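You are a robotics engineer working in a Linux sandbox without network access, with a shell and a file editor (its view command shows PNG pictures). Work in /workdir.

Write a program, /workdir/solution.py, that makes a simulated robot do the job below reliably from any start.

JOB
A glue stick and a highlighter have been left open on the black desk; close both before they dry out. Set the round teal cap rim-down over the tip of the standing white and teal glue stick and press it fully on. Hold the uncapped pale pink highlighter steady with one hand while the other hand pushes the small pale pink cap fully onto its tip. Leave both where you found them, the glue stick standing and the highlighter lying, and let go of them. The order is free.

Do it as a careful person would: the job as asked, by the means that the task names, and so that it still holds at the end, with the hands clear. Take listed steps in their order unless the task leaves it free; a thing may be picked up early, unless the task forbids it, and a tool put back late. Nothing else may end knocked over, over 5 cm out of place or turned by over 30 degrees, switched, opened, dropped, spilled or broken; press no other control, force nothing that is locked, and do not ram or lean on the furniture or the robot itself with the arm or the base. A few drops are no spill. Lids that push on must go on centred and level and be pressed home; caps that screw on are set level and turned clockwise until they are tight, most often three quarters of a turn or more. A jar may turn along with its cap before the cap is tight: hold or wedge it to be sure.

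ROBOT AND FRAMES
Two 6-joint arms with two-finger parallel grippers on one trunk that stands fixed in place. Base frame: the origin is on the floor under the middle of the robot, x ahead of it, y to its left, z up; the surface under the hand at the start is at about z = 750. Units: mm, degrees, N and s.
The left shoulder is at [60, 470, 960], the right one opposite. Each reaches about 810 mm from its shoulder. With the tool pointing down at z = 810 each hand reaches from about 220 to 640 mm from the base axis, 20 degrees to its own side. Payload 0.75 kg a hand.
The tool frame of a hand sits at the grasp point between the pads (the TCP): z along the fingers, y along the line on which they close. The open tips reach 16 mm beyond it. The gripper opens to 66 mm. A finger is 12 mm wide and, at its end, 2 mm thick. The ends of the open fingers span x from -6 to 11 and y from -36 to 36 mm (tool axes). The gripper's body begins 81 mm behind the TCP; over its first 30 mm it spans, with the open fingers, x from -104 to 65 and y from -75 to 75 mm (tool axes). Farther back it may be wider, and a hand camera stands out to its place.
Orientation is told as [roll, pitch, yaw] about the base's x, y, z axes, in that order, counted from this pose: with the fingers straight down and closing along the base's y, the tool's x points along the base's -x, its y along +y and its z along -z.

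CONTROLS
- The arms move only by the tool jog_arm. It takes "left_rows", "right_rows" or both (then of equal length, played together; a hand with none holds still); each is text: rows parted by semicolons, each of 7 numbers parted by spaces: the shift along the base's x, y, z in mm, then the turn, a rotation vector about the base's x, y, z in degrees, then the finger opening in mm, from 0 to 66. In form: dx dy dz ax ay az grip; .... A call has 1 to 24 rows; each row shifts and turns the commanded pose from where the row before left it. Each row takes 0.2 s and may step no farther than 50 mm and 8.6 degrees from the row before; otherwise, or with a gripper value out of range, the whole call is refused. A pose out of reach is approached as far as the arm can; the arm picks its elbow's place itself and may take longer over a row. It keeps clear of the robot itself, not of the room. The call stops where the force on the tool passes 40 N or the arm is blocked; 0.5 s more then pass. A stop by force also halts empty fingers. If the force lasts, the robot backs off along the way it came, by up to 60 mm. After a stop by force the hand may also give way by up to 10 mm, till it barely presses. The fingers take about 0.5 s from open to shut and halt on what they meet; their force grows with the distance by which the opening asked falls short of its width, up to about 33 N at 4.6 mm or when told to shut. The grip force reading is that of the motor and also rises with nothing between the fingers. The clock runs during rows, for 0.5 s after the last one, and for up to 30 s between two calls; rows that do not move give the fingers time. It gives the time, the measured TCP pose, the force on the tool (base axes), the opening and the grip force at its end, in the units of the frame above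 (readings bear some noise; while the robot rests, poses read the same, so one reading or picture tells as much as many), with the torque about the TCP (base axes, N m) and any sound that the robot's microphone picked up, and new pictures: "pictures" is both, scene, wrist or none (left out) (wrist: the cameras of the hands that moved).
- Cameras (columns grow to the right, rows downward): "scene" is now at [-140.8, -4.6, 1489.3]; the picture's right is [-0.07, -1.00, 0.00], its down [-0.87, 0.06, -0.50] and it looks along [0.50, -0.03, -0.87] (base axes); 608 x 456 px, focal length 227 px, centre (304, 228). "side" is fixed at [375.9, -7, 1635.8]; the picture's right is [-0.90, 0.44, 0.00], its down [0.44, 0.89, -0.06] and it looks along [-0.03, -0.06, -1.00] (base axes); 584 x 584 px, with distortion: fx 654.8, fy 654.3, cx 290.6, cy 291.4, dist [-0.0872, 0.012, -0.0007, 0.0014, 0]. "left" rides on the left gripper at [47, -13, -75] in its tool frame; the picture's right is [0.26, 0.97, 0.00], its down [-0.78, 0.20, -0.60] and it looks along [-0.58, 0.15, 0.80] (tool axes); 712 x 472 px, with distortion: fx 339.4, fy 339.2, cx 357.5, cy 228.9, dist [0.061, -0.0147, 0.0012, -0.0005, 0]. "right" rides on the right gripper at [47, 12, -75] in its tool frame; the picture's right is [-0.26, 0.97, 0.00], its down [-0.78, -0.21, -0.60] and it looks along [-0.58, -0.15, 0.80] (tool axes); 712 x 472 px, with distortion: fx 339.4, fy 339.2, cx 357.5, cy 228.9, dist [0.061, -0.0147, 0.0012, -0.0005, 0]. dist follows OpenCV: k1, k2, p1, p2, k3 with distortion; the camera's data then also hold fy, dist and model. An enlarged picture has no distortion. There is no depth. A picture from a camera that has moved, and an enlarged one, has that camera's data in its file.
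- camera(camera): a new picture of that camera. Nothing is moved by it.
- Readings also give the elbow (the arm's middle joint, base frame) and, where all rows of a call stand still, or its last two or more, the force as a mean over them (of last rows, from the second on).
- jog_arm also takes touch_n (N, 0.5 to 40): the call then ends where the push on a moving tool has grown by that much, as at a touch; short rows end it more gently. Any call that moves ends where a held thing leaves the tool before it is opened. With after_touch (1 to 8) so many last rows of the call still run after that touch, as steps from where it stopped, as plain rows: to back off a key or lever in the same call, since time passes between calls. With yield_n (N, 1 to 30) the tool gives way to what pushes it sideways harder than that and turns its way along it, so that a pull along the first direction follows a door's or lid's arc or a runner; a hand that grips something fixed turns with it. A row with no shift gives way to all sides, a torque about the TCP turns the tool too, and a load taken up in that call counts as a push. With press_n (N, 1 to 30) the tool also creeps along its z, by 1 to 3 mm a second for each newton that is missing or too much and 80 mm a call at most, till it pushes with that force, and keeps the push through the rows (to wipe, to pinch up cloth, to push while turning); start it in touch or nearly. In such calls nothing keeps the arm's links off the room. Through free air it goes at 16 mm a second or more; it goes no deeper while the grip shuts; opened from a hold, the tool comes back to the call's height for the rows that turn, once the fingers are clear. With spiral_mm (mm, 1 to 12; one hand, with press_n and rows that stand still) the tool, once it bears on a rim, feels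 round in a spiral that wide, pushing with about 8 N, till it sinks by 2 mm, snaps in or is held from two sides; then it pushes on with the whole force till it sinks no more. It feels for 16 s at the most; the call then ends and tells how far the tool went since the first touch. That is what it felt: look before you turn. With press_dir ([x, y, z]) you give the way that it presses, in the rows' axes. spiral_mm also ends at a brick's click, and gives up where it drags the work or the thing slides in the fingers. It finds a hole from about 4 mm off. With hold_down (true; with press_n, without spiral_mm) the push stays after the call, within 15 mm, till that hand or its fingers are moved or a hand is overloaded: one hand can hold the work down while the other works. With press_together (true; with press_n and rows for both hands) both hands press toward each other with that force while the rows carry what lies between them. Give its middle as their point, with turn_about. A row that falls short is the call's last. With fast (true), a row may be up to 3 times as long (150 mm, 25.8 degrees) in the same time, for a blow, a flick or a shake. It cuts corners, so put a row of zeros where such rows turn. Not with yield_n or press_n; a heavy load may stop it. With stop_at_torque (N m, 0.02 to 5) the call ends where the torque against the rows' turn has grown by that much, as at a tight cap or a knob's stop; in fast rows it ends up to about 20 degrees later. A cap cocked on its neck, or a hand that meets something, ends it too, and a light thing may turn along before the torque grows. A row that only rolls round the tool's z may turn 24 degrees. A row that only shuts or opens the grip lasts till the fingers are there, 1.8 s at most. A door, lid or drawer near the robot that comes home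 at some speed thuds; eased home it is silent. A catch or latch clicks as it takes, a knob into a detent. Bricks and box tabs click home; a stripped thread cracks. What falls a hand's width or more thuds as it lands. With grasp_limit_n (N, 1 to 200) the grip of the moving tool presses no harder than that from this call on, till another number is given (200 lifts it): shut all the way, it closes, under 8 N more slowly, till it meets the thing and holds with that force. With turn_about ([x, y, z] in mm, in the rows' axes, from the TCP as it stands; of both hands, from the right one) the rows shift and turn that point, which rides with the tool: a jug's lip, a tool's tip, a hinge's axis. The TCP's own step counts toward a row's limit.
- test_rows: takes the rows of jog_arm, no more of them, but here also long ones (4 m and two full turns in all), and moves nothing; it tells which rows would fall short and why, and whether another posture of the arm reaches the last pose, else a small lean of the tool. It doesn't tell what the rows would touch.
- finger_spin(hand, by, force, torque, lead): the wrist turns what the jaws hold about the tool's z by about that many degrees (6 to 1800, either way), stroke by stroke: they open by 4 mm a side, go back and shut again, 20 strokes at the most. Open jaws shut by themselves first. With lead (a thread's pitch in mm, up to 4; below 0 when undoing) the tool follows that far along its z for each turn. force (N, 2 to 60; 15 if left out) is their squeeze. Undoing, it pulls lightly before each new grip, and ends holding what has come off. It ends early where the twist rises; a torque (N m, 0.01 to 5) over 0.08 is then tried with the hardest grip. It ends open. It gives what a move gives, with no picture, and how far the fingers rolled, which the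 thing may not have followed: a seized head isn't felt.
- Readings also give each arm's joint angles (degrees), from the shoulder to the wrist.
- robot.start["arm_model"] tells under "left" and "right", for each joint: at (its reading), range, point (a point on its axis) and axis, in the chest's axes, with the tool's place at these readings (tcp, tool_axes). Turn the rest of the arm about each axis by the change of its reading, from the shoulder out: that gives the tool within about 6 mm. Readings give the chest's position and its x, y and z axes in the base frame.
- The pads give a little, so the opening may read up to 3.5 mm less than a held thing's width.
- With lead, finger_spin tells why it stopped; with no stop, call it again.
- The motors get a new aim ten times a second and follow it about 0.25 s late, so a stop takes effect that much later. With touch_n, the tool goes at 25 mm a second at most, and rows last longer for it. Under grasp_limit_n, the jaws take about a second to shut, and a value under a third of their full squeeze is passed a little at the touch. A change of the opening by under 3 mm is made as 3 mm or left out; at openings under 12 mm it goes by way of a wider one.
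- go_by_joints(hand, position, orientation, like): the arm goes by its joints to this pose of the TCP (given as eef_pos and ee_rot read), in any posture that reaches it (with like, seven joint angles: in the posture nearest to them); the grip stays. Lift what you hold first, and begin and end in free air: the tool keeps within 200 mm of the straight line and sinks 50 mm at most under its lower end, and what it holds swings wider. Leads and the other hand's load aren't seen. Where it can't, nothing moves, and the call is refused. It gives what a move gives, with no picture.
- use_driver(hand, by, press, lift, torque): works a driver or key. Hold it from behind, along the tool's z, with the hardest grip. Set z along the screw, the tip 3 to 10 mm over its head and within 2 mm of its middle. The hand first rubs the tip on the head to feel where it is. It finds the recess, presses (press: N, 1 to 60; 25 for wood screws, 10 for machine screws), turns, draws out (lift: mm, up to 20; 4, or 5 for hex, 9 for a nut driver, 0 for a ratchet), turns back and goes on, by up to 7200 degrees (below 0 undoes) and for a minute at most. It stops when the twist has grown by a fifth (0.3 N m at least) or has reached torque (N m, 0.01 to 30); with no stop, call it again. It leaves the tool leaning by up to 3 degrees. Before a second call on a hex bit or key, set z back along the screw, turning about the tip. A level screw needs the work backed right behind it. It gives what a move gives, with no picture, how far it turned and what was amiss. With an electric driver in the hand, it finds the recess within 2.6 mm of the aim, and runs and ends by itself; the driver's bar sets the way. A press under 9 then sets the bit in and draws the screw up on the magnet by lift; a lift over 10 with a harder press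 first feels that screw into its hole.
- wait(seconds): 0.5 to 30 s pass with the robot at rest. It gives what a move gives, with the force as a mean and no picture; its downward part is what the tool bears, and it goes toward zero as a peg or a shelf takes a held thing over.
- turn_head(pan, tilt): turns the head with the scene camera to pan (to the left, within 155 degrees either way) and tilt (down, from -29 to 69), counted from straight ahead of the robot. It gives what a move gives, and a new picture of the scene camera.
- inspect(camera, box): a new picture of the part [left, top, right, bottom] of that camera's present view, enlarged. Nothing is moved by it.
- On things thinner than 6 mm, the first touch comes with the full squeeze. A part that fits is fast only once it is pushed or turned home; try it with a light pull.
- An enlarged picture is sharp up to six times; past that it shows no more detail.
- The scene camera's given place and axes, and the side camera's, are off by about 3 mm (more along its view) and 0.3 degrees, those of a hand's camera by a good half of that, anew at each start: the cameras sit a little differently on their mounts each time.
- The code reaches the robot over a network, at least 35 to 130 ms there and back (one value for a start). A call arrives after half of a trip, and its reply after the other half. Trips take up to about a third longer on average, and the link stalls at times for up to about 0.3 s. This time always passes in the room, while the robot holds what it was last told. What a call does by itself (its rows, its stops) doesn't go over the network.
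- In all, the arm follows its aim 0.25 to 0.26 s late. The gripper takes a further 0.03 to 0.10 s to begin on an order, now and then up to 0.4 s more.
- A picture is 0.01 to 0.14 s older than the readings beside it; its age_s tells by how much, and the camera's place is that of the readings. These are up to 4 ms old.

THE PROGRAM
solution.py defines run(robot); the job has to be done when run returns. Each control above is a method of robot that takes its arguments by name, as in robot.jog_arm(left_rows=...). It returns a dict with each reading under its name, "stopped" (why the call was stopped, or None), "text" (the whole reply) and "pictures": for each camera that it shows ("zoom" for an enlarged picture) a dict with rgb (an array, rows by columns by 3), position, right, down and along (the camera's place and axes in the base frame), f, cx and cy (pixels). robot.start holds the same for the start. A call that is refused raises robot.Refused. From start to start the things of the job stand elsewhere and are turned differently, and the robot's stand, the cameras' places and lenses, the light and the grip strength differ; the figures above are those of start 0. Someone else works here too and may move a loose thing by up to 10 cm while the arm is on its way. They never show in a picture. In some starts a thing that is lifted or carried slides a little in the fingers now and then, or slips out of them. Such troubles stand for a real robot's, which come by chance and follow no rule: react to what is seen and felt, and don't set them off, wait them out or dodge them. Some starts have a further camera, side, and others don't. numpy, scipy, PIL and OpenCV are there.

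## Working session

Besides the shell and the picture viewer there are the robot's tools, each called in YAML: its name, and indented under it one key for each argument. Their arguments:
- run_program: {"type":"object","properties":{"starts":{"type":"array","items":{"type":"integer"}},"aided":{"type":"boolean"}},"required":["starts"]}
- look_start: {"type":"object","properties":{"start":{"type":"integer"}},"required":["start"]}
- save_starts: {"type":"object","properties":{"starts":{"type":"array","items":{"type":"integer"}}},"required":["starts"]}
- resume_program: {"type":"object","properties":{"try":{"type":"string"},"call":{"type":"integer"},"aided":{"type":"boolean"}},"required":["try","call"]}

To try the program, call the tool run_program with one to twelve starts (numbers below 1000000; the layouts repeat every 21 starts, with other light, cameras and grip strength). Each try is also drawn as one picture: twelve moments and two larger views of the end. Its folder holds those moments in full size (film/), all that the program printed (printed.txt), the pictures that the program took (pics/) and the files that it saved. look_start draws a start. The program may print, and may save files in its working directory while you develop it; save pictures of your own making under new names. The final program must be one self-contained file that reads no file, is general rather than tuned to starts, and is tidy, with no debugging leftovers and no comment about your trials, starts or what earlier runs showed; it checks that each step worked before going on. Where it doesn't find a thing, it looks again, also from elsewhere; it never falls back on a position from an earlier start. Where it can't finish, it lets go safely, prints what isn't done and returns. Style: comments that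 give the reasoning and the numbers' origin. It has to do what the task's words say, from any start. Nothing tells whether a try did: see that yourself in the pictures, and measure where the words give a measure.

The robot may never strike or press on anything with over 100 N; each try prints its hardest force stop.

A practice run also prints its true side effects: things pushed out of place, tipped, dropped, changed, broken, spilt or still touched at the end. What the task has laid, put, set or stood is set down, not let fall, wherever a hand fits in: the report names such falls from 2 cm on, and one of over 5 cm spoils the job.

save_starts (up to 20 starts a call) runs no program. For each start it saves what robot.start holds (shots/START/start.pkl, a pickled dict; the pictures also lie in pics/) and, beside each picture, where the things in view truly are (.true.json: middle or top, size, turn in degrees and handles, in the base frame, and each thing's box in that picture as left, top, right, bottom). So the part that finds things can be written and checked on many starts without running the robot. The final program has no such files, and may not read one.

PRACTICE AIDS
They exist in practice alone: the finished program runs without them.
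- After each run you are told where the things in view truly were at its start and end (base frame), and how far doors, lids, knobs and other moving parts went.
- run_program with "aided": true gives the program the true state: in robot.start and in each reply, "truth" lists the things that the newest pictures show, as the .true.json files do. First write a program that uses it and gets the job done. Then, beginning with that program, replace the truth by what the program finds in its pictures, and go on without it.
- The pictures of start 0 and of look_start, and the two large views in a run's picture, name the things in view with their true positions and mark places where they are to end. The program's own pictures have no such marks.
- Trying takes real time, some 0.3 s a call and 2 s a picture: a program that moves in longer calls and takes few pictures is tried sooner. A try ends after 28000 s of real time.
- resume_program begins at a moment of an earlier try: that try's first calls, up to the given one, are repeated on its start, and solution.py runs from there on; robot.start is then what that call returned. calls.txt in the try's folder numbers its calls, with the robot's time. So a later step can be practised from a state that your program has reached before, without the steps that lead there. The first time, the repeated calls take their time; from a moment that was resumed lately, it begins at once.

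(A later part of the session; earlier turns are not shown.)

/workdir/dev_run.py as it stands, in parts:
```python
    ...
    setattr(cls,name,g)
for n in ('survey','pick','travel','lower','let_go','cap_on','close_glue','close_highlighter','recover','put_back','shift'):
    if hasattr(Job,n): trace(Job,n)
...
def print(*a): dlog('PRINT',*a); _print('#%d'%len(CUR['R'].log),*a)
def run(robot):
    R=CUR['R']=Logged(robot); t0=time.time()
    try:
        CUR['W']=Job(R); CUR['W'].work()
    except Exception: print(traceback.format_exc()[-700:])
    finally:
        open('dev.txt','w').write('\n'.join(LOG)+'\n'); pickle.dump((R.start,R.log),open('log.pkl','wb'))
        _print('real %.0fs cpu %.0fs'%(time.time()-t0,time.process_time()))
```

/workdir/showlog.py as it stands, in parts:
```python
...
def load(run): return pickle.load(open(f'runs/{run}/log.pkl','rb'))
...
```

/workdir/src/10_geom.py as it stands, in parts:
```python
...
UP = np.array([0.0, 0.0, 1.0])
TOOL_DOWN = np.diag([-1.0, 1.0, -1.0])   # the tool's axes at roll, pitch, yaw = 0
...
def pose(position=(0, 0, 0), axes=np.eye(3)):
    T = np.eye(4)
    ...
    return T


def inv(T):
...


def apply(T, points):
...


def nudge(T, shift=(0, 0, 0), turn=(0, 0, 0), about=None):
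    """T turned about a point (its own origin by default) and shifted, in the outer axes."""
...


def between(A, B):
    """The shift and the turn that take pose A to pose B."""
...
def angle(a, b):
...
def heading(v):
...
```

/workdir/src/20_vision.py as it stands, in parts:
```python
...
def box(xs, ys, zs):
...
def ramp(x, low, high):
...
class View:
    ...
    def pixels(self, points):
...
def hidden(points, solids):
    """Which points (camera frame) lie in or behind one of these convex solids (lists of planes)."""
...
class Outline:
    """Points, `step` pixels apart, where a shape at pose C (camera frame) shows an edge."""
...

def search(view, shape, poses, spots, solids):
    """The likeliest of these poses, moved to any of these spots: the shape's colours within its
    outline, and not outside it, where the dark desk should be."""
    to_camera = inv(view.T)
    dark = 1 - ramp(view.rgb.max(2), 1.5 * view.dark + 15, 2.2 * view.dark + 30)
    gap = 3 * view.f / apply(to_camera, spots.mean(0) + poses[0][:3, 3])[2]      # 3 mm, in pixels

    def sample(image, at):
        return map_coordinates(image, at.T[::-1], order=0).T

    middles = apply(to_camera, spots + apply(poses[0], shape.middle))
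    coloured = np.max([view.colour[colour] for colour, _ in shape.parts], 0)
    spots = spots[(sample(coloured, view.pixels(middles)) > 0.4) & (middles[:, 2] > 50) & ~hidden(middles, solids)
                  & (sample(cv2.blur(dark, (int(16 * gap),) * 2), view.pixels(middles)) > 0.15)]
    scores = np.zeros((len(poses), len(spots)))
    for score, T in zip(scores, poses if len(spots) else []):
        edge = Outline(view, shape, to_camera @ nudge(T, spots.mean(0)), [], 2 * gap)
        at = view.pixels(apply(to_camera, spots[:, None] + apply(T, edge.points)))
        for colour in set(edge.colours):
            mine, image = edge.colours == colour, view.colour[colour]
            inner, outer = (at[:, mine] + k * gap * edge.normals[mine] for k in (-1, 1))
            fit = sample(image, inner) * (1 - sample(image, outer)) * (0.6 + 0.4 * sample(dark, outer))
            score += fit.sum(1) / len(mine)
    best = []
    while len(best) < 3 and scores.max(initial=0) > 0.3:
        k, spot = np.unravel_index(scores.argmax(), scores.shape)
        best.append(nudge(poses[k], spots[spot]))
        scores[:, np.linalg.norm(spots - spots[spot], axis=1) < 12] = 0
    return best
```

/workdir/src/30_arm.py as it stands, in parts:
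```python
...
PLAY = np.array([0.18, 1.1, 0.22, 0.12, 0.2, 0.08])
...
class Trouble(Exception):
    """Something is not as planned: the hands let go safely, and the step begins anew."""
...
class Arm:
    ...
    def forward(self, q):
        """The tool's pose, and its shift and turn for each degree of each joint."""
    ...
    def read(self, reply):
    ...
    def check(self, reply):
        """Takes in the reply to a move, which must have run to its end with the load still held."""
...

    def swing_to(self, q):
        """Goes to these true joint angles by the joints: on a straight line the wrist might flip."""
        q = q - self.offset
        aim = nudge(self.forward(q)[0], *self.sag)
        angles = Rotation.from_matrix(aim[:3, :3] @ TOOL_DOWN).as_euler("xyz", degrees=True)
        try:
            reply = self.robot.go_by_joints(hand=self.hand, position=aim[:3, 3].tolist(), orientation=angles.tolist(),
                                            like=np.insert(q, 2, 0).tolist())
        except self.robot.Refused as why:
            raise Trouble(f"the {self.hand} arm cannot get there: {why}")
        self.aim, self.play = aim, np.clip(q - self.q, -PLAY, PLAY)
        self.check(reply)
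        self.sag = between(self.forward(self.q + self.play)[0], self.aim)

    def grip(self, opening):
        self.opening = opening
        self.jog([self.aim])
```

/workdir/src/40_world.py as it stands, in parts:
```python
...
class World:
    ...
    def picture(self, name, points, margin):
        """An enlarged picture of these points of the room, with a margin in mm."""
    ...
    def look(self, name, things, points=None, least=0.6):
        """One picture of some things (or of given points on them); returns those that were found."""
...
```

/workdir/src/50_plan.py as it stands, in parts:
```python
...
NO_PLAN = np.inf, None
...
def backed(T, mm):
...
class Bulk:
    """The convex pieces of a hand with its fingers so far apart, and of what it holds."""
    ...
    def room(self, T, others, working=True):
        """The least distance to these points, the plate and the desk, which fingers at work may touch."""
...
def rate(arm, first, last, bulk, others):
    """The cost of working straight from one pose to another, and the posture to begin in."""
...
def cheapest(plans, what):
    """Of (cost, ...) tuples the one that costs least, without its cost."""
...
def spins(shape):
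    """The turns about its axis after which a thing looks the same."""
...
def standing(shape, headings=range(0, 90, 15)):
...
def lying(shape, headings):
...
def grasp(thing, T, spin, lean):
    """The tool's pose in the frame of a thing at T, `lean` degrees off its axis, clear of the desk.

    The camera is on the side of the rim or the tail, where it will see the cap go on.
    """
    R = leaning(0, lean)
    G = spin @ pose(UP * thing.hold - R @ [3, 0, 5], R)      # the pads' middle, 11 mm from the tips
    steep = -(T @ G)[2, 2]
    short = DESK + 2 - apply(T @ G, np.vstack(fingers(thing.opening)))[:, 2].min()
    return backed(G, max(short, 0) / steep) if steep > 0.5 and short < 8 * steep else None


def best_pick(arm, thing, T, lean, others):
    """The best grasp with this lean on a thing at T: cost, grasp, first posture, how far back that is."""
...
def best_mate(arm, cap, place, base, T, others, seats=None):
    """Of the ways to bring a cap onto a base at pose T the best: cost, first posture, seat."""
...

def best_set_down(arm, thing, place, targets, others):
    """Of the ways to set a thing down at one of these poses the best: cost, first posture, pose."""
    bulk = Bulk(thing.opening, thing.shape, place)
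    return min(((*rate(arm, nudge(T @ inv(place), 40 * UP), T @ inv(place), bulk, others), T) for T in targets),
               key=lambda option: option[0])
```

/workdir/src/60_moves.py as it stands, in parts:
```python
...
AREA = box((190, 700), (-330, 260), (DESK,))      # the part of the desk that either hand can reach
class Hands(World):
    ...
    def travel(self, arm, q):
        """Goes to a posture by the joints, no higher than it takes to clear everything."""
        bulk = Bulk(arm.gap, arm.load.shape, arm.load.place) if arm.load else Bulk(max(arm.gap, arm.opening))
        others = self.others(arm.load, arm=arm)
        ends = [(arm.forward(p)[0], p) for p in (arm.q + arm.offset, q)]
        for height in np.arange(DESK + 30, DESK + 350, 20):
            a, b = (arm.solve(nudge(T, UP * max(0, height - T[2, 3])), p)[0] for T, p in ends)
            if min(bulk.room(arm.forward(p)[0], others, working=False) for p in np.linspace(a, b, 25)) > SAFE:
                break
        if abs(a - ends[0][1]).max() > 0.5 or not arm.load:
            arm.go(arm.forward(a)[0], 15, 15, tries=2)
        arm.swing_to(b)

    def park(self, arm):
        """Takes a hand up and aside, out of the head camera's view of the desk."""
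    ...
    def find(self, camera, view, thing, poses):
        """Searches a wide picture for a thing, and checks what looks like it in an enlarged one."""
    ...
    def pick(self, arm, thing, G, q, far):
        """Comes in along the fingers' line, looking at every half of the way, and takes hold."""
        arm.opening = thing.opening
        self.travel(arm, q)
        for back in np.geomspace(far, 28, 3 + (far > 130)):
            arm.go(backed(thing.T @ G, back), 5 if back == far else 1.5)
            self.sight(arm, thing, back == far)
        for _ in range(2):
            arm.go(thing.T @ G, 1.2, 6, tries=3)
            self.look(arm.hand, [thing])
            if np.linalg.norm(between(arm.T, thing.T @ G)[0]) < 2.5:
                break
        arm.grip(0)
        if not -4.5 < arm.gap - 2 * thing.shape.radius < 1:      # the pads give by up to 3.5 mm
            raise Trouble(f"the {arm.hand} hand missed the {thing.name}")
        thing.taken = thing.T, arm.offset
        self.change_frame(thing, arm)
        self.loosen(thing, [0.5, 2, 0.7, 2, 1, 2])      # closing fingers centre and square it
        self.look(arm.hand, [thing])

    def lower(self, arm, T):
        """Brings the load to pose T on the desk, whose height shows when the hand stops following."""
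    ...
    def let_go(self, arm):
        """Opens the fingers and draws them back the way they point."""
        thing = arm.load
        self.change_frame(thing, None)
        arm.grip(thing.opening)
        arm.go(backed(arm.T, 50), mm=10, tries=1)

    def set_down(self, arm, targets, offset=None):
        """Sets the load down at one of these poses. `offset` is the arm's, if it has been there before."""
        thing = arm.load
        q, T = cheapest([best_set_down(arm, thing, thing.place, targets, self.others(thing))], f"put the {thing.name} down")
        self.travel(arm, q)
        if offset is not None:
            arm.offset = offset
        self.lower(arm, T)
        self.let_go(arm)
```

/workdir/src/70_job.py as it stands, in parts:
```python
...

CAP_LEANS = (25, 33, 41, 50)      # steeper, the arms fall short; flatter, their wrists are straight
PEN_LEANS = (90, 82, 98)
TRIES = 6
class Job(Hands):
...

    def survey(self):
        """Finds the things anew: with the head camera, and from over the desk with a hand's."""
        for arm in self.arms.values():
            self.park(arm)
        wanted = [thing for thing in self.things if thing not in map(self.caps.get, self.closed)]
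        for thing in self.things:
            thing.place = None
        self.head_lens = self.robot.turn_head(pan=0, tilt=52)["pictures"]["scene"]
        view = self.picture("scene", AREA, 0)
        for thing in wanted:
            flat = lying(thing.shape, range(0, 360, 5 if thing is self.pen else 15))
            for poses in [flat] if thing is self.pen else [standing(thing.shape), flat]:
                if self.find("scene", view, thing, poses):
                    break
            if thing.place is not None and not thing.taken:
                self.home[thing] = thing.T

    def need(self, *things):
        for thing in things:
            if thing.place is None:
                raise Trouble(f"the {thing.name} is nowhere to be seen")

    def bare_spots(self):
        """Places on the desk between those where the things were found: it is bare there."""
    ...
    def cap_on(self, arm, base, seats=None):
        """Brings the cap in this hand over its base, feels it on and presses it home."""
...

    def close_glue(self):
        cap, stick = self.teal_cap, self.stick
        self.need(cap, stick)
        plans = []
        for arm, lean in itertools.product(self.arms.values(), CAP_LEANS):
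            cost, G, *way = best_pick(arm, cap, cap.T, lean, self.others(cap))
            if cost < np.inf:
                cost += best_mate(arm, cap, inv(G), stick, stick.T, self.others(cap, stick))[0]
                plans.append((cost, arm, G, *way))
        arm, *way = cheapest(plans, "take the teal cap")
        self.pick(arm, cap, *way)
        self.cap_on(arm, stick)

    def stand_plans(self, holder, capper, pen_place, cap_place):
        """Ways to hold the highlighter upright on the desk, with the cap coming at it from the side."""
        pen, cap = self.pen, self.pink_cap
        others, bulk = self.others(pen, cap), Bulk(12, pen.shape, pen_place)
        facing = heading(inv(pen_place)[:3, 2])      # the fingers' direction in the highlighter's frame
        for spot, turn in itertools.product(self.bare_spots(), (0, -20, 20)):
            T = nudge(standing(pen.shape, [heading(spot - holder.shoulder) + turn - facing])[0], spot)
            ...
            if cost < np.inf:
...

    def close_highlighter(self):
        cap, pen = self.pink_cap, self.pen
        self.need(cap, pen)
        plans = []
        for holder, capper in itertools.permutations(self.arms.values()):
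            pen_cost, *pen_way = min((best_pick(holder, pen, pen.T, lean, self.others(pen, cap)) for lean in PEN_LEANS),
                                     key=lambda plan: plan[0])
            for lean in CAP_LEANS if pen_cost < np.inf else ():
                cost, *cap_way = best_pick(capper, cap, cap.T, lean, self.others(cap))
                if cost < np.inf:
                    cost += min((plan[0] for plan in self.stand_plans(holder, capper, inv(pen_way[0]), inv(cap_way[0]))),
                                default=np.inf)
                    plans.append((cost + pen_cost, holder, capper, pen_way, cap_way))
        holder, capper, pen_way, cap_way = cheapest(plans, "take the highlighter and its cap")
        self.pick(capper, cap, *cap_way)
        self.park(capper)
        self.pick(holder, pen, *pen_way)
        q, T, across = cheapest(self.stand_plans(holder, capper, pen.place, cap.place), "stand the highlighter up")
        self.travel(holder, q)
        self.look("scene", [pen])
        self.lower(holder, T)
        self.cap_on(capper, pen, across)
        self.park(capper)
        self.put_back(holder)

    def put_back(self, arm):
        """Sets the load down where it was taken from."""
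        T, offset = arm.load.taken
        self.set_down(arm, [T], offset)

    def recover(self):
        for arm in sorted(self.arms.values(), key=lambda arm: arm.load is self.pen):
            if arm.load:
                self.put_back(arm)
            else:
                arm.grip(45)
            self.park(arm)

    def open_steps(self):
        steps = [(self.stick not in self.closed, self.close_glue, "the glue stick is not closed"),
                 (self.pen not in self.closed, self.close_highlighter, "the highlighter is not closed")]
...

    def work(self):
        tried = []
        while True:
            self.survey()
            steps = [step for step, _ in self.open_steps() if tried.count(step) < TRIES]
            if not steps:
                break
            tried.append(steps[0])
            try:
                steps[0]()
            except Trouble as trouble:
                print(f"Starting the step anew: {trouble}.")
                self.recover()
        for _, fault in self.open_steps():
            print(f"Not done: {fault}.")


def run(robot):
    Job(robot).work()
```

```bash
cd /workdir && cut -c1-150 runs/019_start1/dev.txt | sed 's/  */ /g' | awk 'NR>62 && NR<=100' | grep -v ' go .*gap 32'
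```

```text
#50 l teal cap ok 0.74 n186 [-0. 0. -0.8] [ 0.9 -8.3 4.4] doubt [0.2 0.4] err [3.8 0.9 0.8] tilt 1
#50 l glue stick ok 0.93 n193 [-0.4 1.3 -0.8] [ 2.6 -1.1 1. ] doubt [1.4 0.4] err [ 3.8 0.9 -1. ] tilt 3
#51 l go [458.1 -27.7 840.1] err [-1.1 0.8 0.3 0.4 0.2 0.1] F [-15.2 18.8 11. ] gap 23.7 rim [-1.2 0.9 0.3] push [-0. 0. -5.]
#52 l teal cap ok 0.71 n187 [ 0. -0. -0.8] [-1.2 9.5 -4.9] doubt [0.2 0.4] err [ 3.1 0.9 -0.9] tilt 1
#52 l glue stick ok 0.91 n192 [ 0.2 -1. -0.1] [-0. -1. 0.7] doubt [2. 0.4] err [ 4.7 -0. 0. ] tilt 1
#53 !! snap None
#53 l go [458. -27. 840.3] err [-1.2 1.4 0.6 0.2 0.3 -0. ] F [ 12.6 -17.7 18.5] gap 23.7 rim [-1.4 1.5 0.6] push [-0.1 0.1 -9. ]
#54 l teal cap ok 0.63 n188 [0. 0. 0.1] [-0.9 6.6 -3.4] doubt [0.2 0.3] err [4.1 1.6 0.2] tilt 0
#54 l glue stick ok 0.92 n183 [ 0.3 0.2 -0. ] [-0.4 0.2 -0.1] doubt [1.4 0.4] err [4.6 0.1 0. ] tilt 0
#55 l go [459.1 -28.2 840.1] err [ 0.1 0.1 0.3 0. -0.2 -0. ] F [ 3.7 -4.4 7. ] gap 23.7 rim [0.2 0.1 0.3] 
#55 > let_go left
#56 l grip 45.0 gap 44.6 0.1
#57 l go [446.2 -14.3 878.4] err [ 2.6 -1.6 -4.7 0.7 0.3 -0. ] F [ 17.7 -22.1 -4.2] gap 44.6 
#57 > survey
#57 > travel left
#58 l go [443.7 -13.4 917. ] err [-2.5 0.9 -3. 0.8 0.5 -0.1] F [-0.7 1.7 -9.3] gap 44.6 
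#59 l swung [ 304.2 326.1 1017.3] q [ 30.3 -19.2 117.3 -0.4 73.4 2.4] off [-0.4 -1.6 2.8 1.2 -3.8 -2.7] t 55.4
#62 s glue stick ok 0.84 n244 [ 2.7 -1.4 0.2] [0.1 0.4 0.7] doubt [4.5 0.2] err [3.4 1.6 7.2] tilt 0
#63 s highlighter ok 0.97 n288 [ 1.2 -0.9 -0.9] [-0.9 0.1 0.3] doubt [10.3 10. ] err [2.9 2. 0. ] tilt 90
#64 s pink cap ok 0.93 n72 [ 2.6 0.3 -1.5] [-0.3 0.3 0.3] doubt [ 4.4 10. ] err [ 2.6 2.7 -0.1] tilt 0
#64 > close_highlighter
#64 > pick left pink cap
#64 > travel left
#65 l go [ 301.7 327.8 1015.7] err [-1.6 1. -0.6 -0.1 0.4 0.3] F [ 8. -6.5 1. ] gap 31.7 
#66 l swung [353.3 -31.9 863.9] q [ 62.5 38.7 73. -11.3 48.4 25. ] off [-0.4 -1.8 3.1 1.2 -3.9 -2.7] t 64.2
#67 l go [354.8 -40.2 869.7] err [-0.6 -1.5 -0.7 -0.1 -0.1 -0.1] F [-10. 21.1 0.2] gap 31.7 
#68 l pink cap ok 0.98 n146 [ 1.5 1. -1.7] [-0.6 0.2 -0.6] doubt [22.2 5.7] err [ 2.6 2.7 -0.1] tilt 0
#69 l go [367.5 -52.6 826.8] err [-2. 0. -1. 0.1 0. 0.2] F [-11.3 18.4 2.8] gap 31.7 
#70 l go [370.2 -52.8 827.6] err [ 0.7 -0.1 -0.2 0. 0.1 0.1] F [-10.6 18.7 1.9] gap 31.7 
#71 l pink cap ok 0.99 n148 [-0.8 0.1 -0.1] [-0.7 0.5 -0.3] doubt [3. 1.] err [ 2.7 2.7 -0.1] tilt 0
#72 l go [377.5 -57.8 804.8] err [ 0.6 2.4 -0.4 -0.1 0. -0.3] F [-11.2 19.6 3.9] gap 31.7 
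#73 l go [379.6 -60.8 805. ] err [ 2.8 -0.5 -0.2 -0.1 -0.3 0.2] F [-11.7 22.6 2.5] gap 31.7 
#74 l go [378.7 -60.6 804.6] err [ 1.9 -0.4 -0.6 -0.1 0. 0.3] F [ 0.2 1.3 -5.2] gap 31.7 
#75 l go [377. -61.2 804.8] err [ 0.2 -1. -0.4 -0.1 -0. 0.2] F [ 3.5 -5.7 -5. ] gap 31.7 
#76 l pink cap ok 0.98 n150 [-0.4 0.5 0.5] [-0.3 0.3 -0.1] doubt [2.3 0.7] err [ 2.7 2.7 -0.1] tilt 0
#77 l go [385.3 -68.2 779.2] err [ 0.2 0.5 -0.6 0.1 0.1 -0. ] F [-12. 20.6 5.1] gap 31.7 
#78 l pink cap ok 0.99 n154 [-0.4 0.3 0.6] [ 0.1 0.2 -0. ] doubt [2.3 0.6] err [ 2.7 2.6 -0.1] tilt 0
#79 l grip 0 gap 10.9 32.9
```

```bash
cd /workdir && python3 - <<'E'
s=open('src/30_arm.py').read()
s=s.replace(s[s.index("    def swing_to("):s.index("    def grip(")],'''    def swing_to(self, q):
        """Goes to these true joint angles by the joints: on a straight line the wrist might flip."""
        start, goal = self.q, q - self.offset
        # In one long swing the tool would dip farther than the robot allows.
        for q in np.linspace(start, goal, 2 + int(abs(goal - start).max() / 60))[1:]:
            aim = nudge(self.forward(q)[0], *self.sag)
            angles = Rotation.from_matrix(aim[:3, :3] @ TOOL_DOWN).as_euler("xyz", degrees=True)
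            try:
                reply = self.robot.go_by_joints(hand=self.hand, position=aim[:3, 3].tolist(),
                                                orientation=angles.tolist(), like=np.insert(q, 2, 0).tolist())
            except self.robot.Refused as why:
                raise Trouble(f"the {self.hand} arm cannot get there ({why})")
            self.aim, self.play = aim, np.clip(q - self.q, -PLAY, PLAY)
            self.check(reply)
        self.sag = between(self.forward(self.q + self.play)[0], self.aim)

''')
open('src/30_arm.py','w').write(s)

s=open('src/20_vision.py').read()
s=s[:s.index("def search(")]+'''def search(view, shape, poses, spots, solids):
    """The likeliest of these poses, moved to any of these spots: those with the shape's colours
    inside their outline and not outside it, where the dark desk should be."""
    def sample(image, at):
        return map_coordinates(image, at.T[::-1], order=0).T

    to_camera = inv(view.T)
    dark = 1 - ramp(view.rgb.max(2), 1.5 * view.dark + 15, 2.2 * view.dark + 30)
    likely = np.max([view.colour[colour] for colour, _ in shape.parts], 0) > 0.4
    if not shape.is_round:      # there is much pink paper about, but not with the desk close by
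        likely &= cv2.blur(dark, (41, 41)) > 0.15
    middles = apply(to_camera, spots + apply(poses[0], shape.middle))
    spots = spots[sample(likely, view.pixels(middles)) & (middles[:, 2] > 50) & ~hidden(middles, solids)]
    scores = np.zeros((len(poses), len(spots)))
    tiles = spots // 150      # within such a tile a thing is seen from much the same side
    for tile in np.unique(tiles, axis=0):
        here = (tiles == tile).all(1)
        for score, T in zip(scores, poses):
            C = to_camera @ nudge(T, spots[here].mean(0))
            gap = 3 * view.f / apply(C, shape.middle)[2]      # 3 mm, in pixels
            edge = Outline(view, shape, C, [], 2 * gap)
            at = view.pixels(apply(to_camera, spots[here, None] + apply(T, edge.points)))
            for colour in set(edge.colours):
                mine, image = edge.colours == colour, view.colour[colour]
                inner, outer = (at[:, mine] + k * gap * edge.normals[mine] for k in (-1, 1))
                fit = sample(image, inner) * (1 - sample(image, outer)) * (0.6 + 0.4 * sample(dark, outer))
                score[here] += fit.sum(1) / len(mine)
    best = []
    while len(best) < 3 and scores.max(initial=0) > 0.3:
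        k, spot = np.unravel_index(scores.argmax(), scores.shape)
        best.append(nudge(poses[k], spots[spot]))
        scores[:, np.linalg.norm(spots - spots[spot], axis=1) < 20] = 0
    return best
'''
open('src/20_vision.py','w').write(s)

s=open('src/50_plan.py').read()
s=s[:s.index("def best_set_down(")]+'''def best_set_down(arm, thing, place, targets, others):
    """Of these (cost, pose) targets the best to set a thing down at: cost, first posture, pose."""
    bulk, best = Bulk(thing.opening, thing.shape, place), (np.inf, None, None)
    for extra, T in targets:
        goal = T @ inv(place)
        if abs(goal[2, 1]) < 0.3:      # else one finger would meet the desk first
            cost, q = rate(arm, nudge(goal, 40 * UP), goal, bulk, others)
            if cost + extra < best[0]:
                best = cost + extra, q, T
    return best
'''
open('src/50_plan.py','w').write(s)

s=open('src/60_moves.py').read()
s=s.replace('''        if abs(a - ends[0][1]).max() > 0.5 or not arm.load:
''','''        if abs(a - ends[0][1]).max() > 0.5:
''').replace("Bulk(max(arm.gap, arm.opening))","Bulk(arm.gap)")
s=s.replace("        arm.opening = thing.opening\n        self.travel(arm, q)","        arm.grip(thing.opening)\n        self.travel(arm, q)")
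s=s[:s.index("    def set_down(")]+'''    def set_down(self, arm, targets, offset=None):
        """Sets the load down at the best target. `offset` is the arm's, if it has been there before."""
        thing = arm.load
        q, T = cheapest([best_set_down(arm, thing, thing.place, targets, self.others(thing))],
                        f"set the {thing.name} down")
        self.travel(arm, q)
        if offset is not None:
            arm.offset = offset
        self.lower(arm, T)
        self.let_go(arm)

    def put_back(self, arm):
        """Sets the load down where it was taken from, or just beside that if there is no room."""
        T, offset = arm.load.taken
        shifts = box(*[(-20, -10, 0, 10, 20)] * 2, (0,))
        self.set_down(arm, [(np.linalg.norm(shift) / 3, nudge(T, shift)) for shift in shifts], offset)

    def best_move(self, thing, targets):
        """The best way to move a thing to one of these (cost, pose) targets: cost, and what `move` takes."""
        targets = [(extra, T @ spin) for extra, T in targets for spin in spins(thing.shape)]
        others, best = self.others(thing), (np.inf,)
        for arm, lean in itertools.product(self.arms.values(), range(30, 151, 15)):
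            cost, *way = best_pick(arm, thing, thing.T, lean, others)
            if cost < best[0]:
                cost += best_set_down(arm, thing, inv(way[0]), targets, others)[0]
                best = min(best, (cost, arm, thing, way, targets), key=lambda plan: plan[0])
        return best

    def move(self, arm, thing, way, targets):
        self.pick(arm, thing, *way)
        self.set_down(arm, targets)
'''
open('src/60_moves.py','w').write(s)

s=open('src/70_job.py').read()
s=s.replace(s[s.index("    def survey("):s.index("    def need(")],'''    def survey(self):
        """Finds the things anew: with the head's camera, and what that misses with the hands'."""
        for arm in self.arms.values():
            self.park(arm)
        wanted = [thing for thing in self.things if not thing.holder and thing not in map(self.caps.get, self.closed)]
        for thing in wanted:
            thing.place = None
        self.head_lens = self.robot.turn_head(pan=0, tilt=52)["pictures"]["scene"]
        for camera in ("scene", "left", "right"):
            missing = [thing for thing in wanted if thing.place is None]
            view = self.picture(camera, AREA, 0) if missing else None
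            for thing in missing:
                flat = lying(thing.shape, range(0, 360, 5 if thing is self.pen else 15))
                if self.find(camera, view, thing, flat if thing is self.pen else standing(thing.shape)):
                    if not thing.taken:
                        self.home[thing] = thing.T
                elif thing is not self.pen:
                    self.find(camera, view, thing, flat)

''')
s=s.replace(s[s.index("    def close_glue("):s.index("    def stand_plans(")],'''    def ease(self, cap, arms, cost):
        """Moves a cap to where one of these arms takes it well, if it costs too much where it is."""
        if cost < 9:
            return False
        targets, others = [], self.others(cap)
        for arm, spot in itertools.product(arms, self.bare_spots()):
            way = [heading(arm.shoulder - spot)]
            for extra, T, lean in ((0, standing(cap.shape, way)[0], 33), (3, lying(cap.shape, way)[0], 50)):
                targets.append((extra + best_pick(arm, cap, nudge(T, spot), lean, others)[0], nudge(T, spot)))
        # The five best of either kind: a cap that is rim up can only be laid down.
        targets = [target for kind in (targets[::2], targets[1::2]) for target in sorted(kind, key=lambda t: t[0])[:5]]
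        better, *move = self.best_move(cap, targets)
        if better + 2 < cost:
            self.move(*move)
        return better + 2 < cost

    def close_glue(self):
        cap, stick = self.teal_cap, self.stick
        self.need(cap, stick)
        plans = [NO_PLAN]
        for arm, lean in itertools.product(self.arms.values(), CAP_LEANS):
            cost, G, *way = best_pick(arm, cap, cap.T, lean, self.others(cap))
            if cost < np.inf:
                cost += best_mate(arm, cap, inv(G), stick, stick.T, self.others(cap, stick))[0]
                plans.append((cost, arm, G, *way))
        if self.ease(cap, self.arms.values(), min(plan[0] for plan in plans)):
            return
        arm, *way = cheapest(plans, "take the teal cap")
        self.pick(arm, cap, *way)
        self.cap_on(arm, stick)

''')
s=s.replace(s[s.index("    def close_highlighter("):s.index("    def work(")],'''    def close_highlighter(self):
        cap, pen = self.pink_cap, self.pen
        self.need(cap, pen)
        # The highlighter, taken from above, is the harder to reach: that settles which hand does what.
        holder, *pen_way = cheapest([(cost, arm, *way) for arm in self.arms.values() for lean in PEN_LEANS
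                                     for cost, *way in [best_pick(arm, pen, pen.T, lean, self.others(pen, cap))]],
                                    "take the highlighter")
        capper, = set(self.arms.values()) - {holder}
        picks = [best_pick(capper, cap, cap.T, lean, self.others(cap)) for lean in CAP_LEANS]
        if self.ease(cap, [capper], min(pick[0] for pick in picks)):
            return
        cap_way = cheapest([(cost + plan[0], G, *way) for cost, G, *way in picks if cost < np.inf
                            for plan in self.stand_plans(holder, capper, inv(pen_way[0]), inv(G))], "take the pink cap")
        self.pick(capper, cap, *cap_way)
        self.park(capper)
        self.pick(holder, pen, *pen_way)
        q, T, across = cheapest(self.stand_plans(holder, capper, pen.place, cap.place), "stand the highlighter up")
        self.travel(holder, q)
        self.look("scene", [pen])
        self.lower(holder, T)
        self.cap_on(capper, pen, across)
        self.park(capper)
        self.put_back(holder)

    def astray(self, thing):
        """Whether a thing has fallen over or away from where it was found."""
        if thing.place is None or thing not in self.home:
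            return False
        home = self.home[thing]
        return np.linalg.norm(thing.T[:3, 3] - home[:3, 3]) > 35 or angle(thing.T[:3, 2], home[:3, 2]) > 20

    def bring_home(self, thing):
        self.move(*cheapest([self.best_move(thing, [(0, self.home[thing])])], f"bring the {thing.name} back"))

    def recover(self):
        """Lets go safely: the hands put back what they hold, the highlighter first, and stand aside."""
        for _ in range(3):
            try:
                for arm in self.arms.values():
                    if not arm.load and arm.opening == 0:
                        arm.grip(45)
                    if not arm.load or self.pen.holder not in (None, arm):
                        self.park(arm)
                for arm in sorted(self.arms.values(), key=lambda arm: arm.load is not self.pen):
                    if arm.load:
                        self.put_back(arm)
                        self.park(arm)
                return
            except Trouble as trouble:
                print(f"While letting go: {trouble}.")

    def faults(self):
        """What is still to do, each with the step that does it."""
        stick, pen = self.stick, self.pen
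        checks = [(self.astray(stick), "the glue stick does not stand in its place", lambda: self.bring_home(stick)),
                  (stick not in self.closed, "the glue stick is not closed", self.close_glue),
                  (pen not in self.closed, "the highlighter is not closed", self.close_highlighter),
                  (self.astray(pen), "the highlighter does not lie in its place", lambda: self.bring_home(pen))]
        return {fault: step for holds, fault, step in checks if holds}

''')
s=s.replace(s[s.index("    def work("):s.index("def run(")],'''    def work(self):
        """Looks at the desk, does the first step that is open, and looks again."""
        tried = []
        for _ in range(4 * TRIES):
            try:
                self.survey()
                fault = next((fault for fault in self.faults() if tried.count(fault) < TRIES), None)
                if fault is None:
                    break
                tried.append(fault)
                self.faults()[fault]()
            except Trouble as trouble:
                print(f"Beginning anew: {trouble}.")
                self.recover()
        for fault in self.faults():
            print(f"Not done: {fault}.")


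''')
s=s.replace("CAP_LEANS = (25, 33, 41, 50) ","CAP_LEANS = (25, 33, 41, 50, 60, 75) ")
open('src/70_job.py','w').write(s)
s=open('src/50_plan.py').read()
s=s.replace("return backed(G, max(short, 0) / steep) if steep > 0.5","return backed(G, max(short, 0) / steep) if steep > 0.55")
open('src/50_plan.py','w').write(s)
E
sed -i "s/'put_back','shift')/'put_back','move','bring_home')/" dev_run.py; ./build.sh dev_run.py
```

```text
1281 solution.py
```

run_program:
  starts: [1,4]
  aided: true

```text
start 1: the program ran to its end; ended at 225 s after 263 calls; force stops 0; side effects: none; picture: runs/020_start1/film.png
truly, at the start (base frame, mm): glue stick middle [454.0, -28.0, 791.0], turned 95.0 degrees; highlighter middle [329.0, -81.0, 756.0], turned -45.0 degrees; glue stick cap middle [488.0, 78.0, 767.0], turned -135.0 degrees; highlighter cap middle [382.0, -71.0, 768.0], turned -135.0 degrees; review notepad middle [443.0, -305.0, 752.0], turned -134.0 degrees; bead bracelet middle [520.0, -200.0, 755.0], turned -135.0 degrees; flower ruler middle [513.0, -266.0, 751.0], turned -134.0 degrees; chilli sticker sheet middle [367.0, -395.0, 750.0], its own corners [[345.0, -289.0, 750.0], [260.0, -377.0, 751.0], [389.0, -501.0, 750.0], [474.0, -413.0, 750.0]], 100% lying open; reading sticker middle [574.0, -158.0, 750.0], turned -135.0 degrees; tube cap middle [351.0, -457.0, 764.0], turned 42.0 degrees; bouquet sticker middle [573.0, -241.0, 750.0], turned -135.0 degrees; blossom note pack middle [626.0, -104.0, 751.0], turned -135.0 degrees; eye patch sachet middle [272.0, -463.0, 754.0], turned -130.0 degrees; dark rose sticker middle [540.0, -349.0, 750.0], turned -135.0 degrees; cushion sticker middle [511.0, -387.0, 750.0], turned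 -135.0 degrees; library card sticker middle [613.0, -203.0, 750.0], turned -135.0 degrees
truly, at the end (base frame, mm): glue stick middle [456.0, -30.0, 791.0], turned 96.0 degrees; highlighter middle [330.0, -79.0, 756.0], turned -45.0 degrees; chilli sticker sheet middle [367.0, -395.0, 750.0], its own corners [[345.0, -289.0, 750.0], [260.0, -377.0, 751.0], [389.0, -501.0, 750.0], [474.0, -413.0, 750.0]], 100% lying open; tube cap middle [351.0, -457.0, 764.0], turned 42.0 degrees; eye patch sachet middle [272.0, -463.0, 754.0], turned -130.0 degrees; review notepad middle [443.0, -305.0, 752.0], turned -134.0 degrees; hand cream tube middle [388.0, -499.0, 760.0], turned 42.0 degrees; cushion sticker middle [511.0, -387.0, 750.0], turned -135.0 degrees; flower ruler middle [513.0, -266.0, 751.0], turned -134.0 degrees; face mask sachet middle [216.0, -533.0, 751.0], turned -133.0 degrees; lip mask sachet middle [359.0, -549.0, 752.0], turned -134.0 degrees; dark rose sticker middle [540.0, -349.0, 750.0], turned -135.0 degrees; bead bracelet middle [520.0, -200.0, 755.0], turned -135.0 degrees; index tab pack middle [487.0, -520.0, 751.0], turned -136.0 degrees; tweezer arm middle [538.0, -443.0, 754.0], turned to -0.0 degrees (shut 0.0, open 3.0); tweezers middle [540.0, -449.0, 751.0], turned -42.0 degrees
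truly, parts that move: tweezer arm turns from 0 (shut) to 3 (open) degrees: -0 at the start, -0 to -0 on the way, -0 at the end
real 345s cpu 43s

start 4: the program ran to its end; ended at 158 s after 163 calls; force stops 0; side effects: none; picture: runs/020_start4/film.png
truly, at the start (base frame, mm): glue stick middle [418.0, 16.0, 791.0], turned 38.0 degrees; highlighter middle [364.0, -116.0, 756.0], turned -45.0 degrees; highlighter cap middle [417.0, -106.0, 768.0], turned -135.0 degrees; glue stick cap middle [523.0, 43.0, 767.0], turned -135.0 degrees; bead bracelet middle [556.0, -236.0, 755.0], turned -135.0 degrees; review notepad middle [479.0, -340.0, 752.0], turned -134.0 degrees; flower ruler middle [548.0, -302.0, 751.0], turned -134.0 degrees; reading sticker middle [610.0, -193.0, 750.0], turned -135.0 degrees; chilli sticker sheet middle [402.0, -430.0, 750.0], its own corners [[381.0, -324.0, 750.0], [295.0, -413.0, 751.0], [424.0, -537.0, 750.0], [510.0, -448.0, 750.0]], 100% lying open; bouquet sticker middle [608.0, -277.0, 750.0], turned -135.0 degrees; blossom note pack middle [662.0, -140.0, 751.0], turned -135.0 degrees; library card sticker middle [648.0, -238.0, 750.0], turned -135.0 degrees; dark rose sticker middle [576.0, -384.0, 750.0], turned -135.0 degrees; tube cap middle [387.0, -492.0, 764.0], turned 42.0 degrees; cushion sticker middle [547.0, -422.0, 750.0], turned -135.0 degrees; eye patch sachet middle [307.0, -498.0, 754.0], turned -130.0 degrees
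truly, at the end (base frame, mm): glue stick middle [418.0, 15.0, 791.0], turned 38.0 degrees; highlighter middle [369.0, -113.0, 756.0], turned -45.0 degrees; chilli sticker sheet middle [402.0, -430.0, 750.0], its own corners [[381.0, -324.0, 750.0], [295.0, -413.0, 751.0], [424.0, -537.0, 750.0], [510.0, -448.0, 750.0]], 100% lying open; tube cap middle [387.0, -492.0, 764.0], turned 42.0 degrees; eye patch sachet middle [307.0, -498.0, 754.0], turned -130.0 degrees; review notepad middle [479.0, -340.0, 752.0], turned -134.0 degrees; hand cream tube middle [424.0, -534.0, 760.0], turned 42.0 degrees; face mask sachet middle [251.0, -568.0, 751.0], turned -133.0 degrees; flower ruler middle [548.0, -302.0, 751.0], turned -134.0 degrees; cushion sticker middle [547.0, -422.0, 750.0], turned -135.0 degrees; bead bracelet middle [556.0, -236.0, 755.0], turned -135.0 degrees; lip mask sachet middle [394.0, -584.0, 752.0], turned -134.0 degrees; dark rose sticker middle [576.0, -384.0, 750.0], turned -135.0 degrees; glue stick cap middle [418.0, 15.0, 830.0], turned -101.0 degrees; highlighter cap middle [420.0, -62.0, 756.0], turned 132.0 degrees; index tab pack middle [522.0, -556.0, 751.0], turned -136.0 degrees
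truly, parts that move: tweezer arm turns from 0 (shut) to 3 (open) degrees: -0 at the start, -0 to -0 on the way, -0 at the end
real 225s cpu 31s
```

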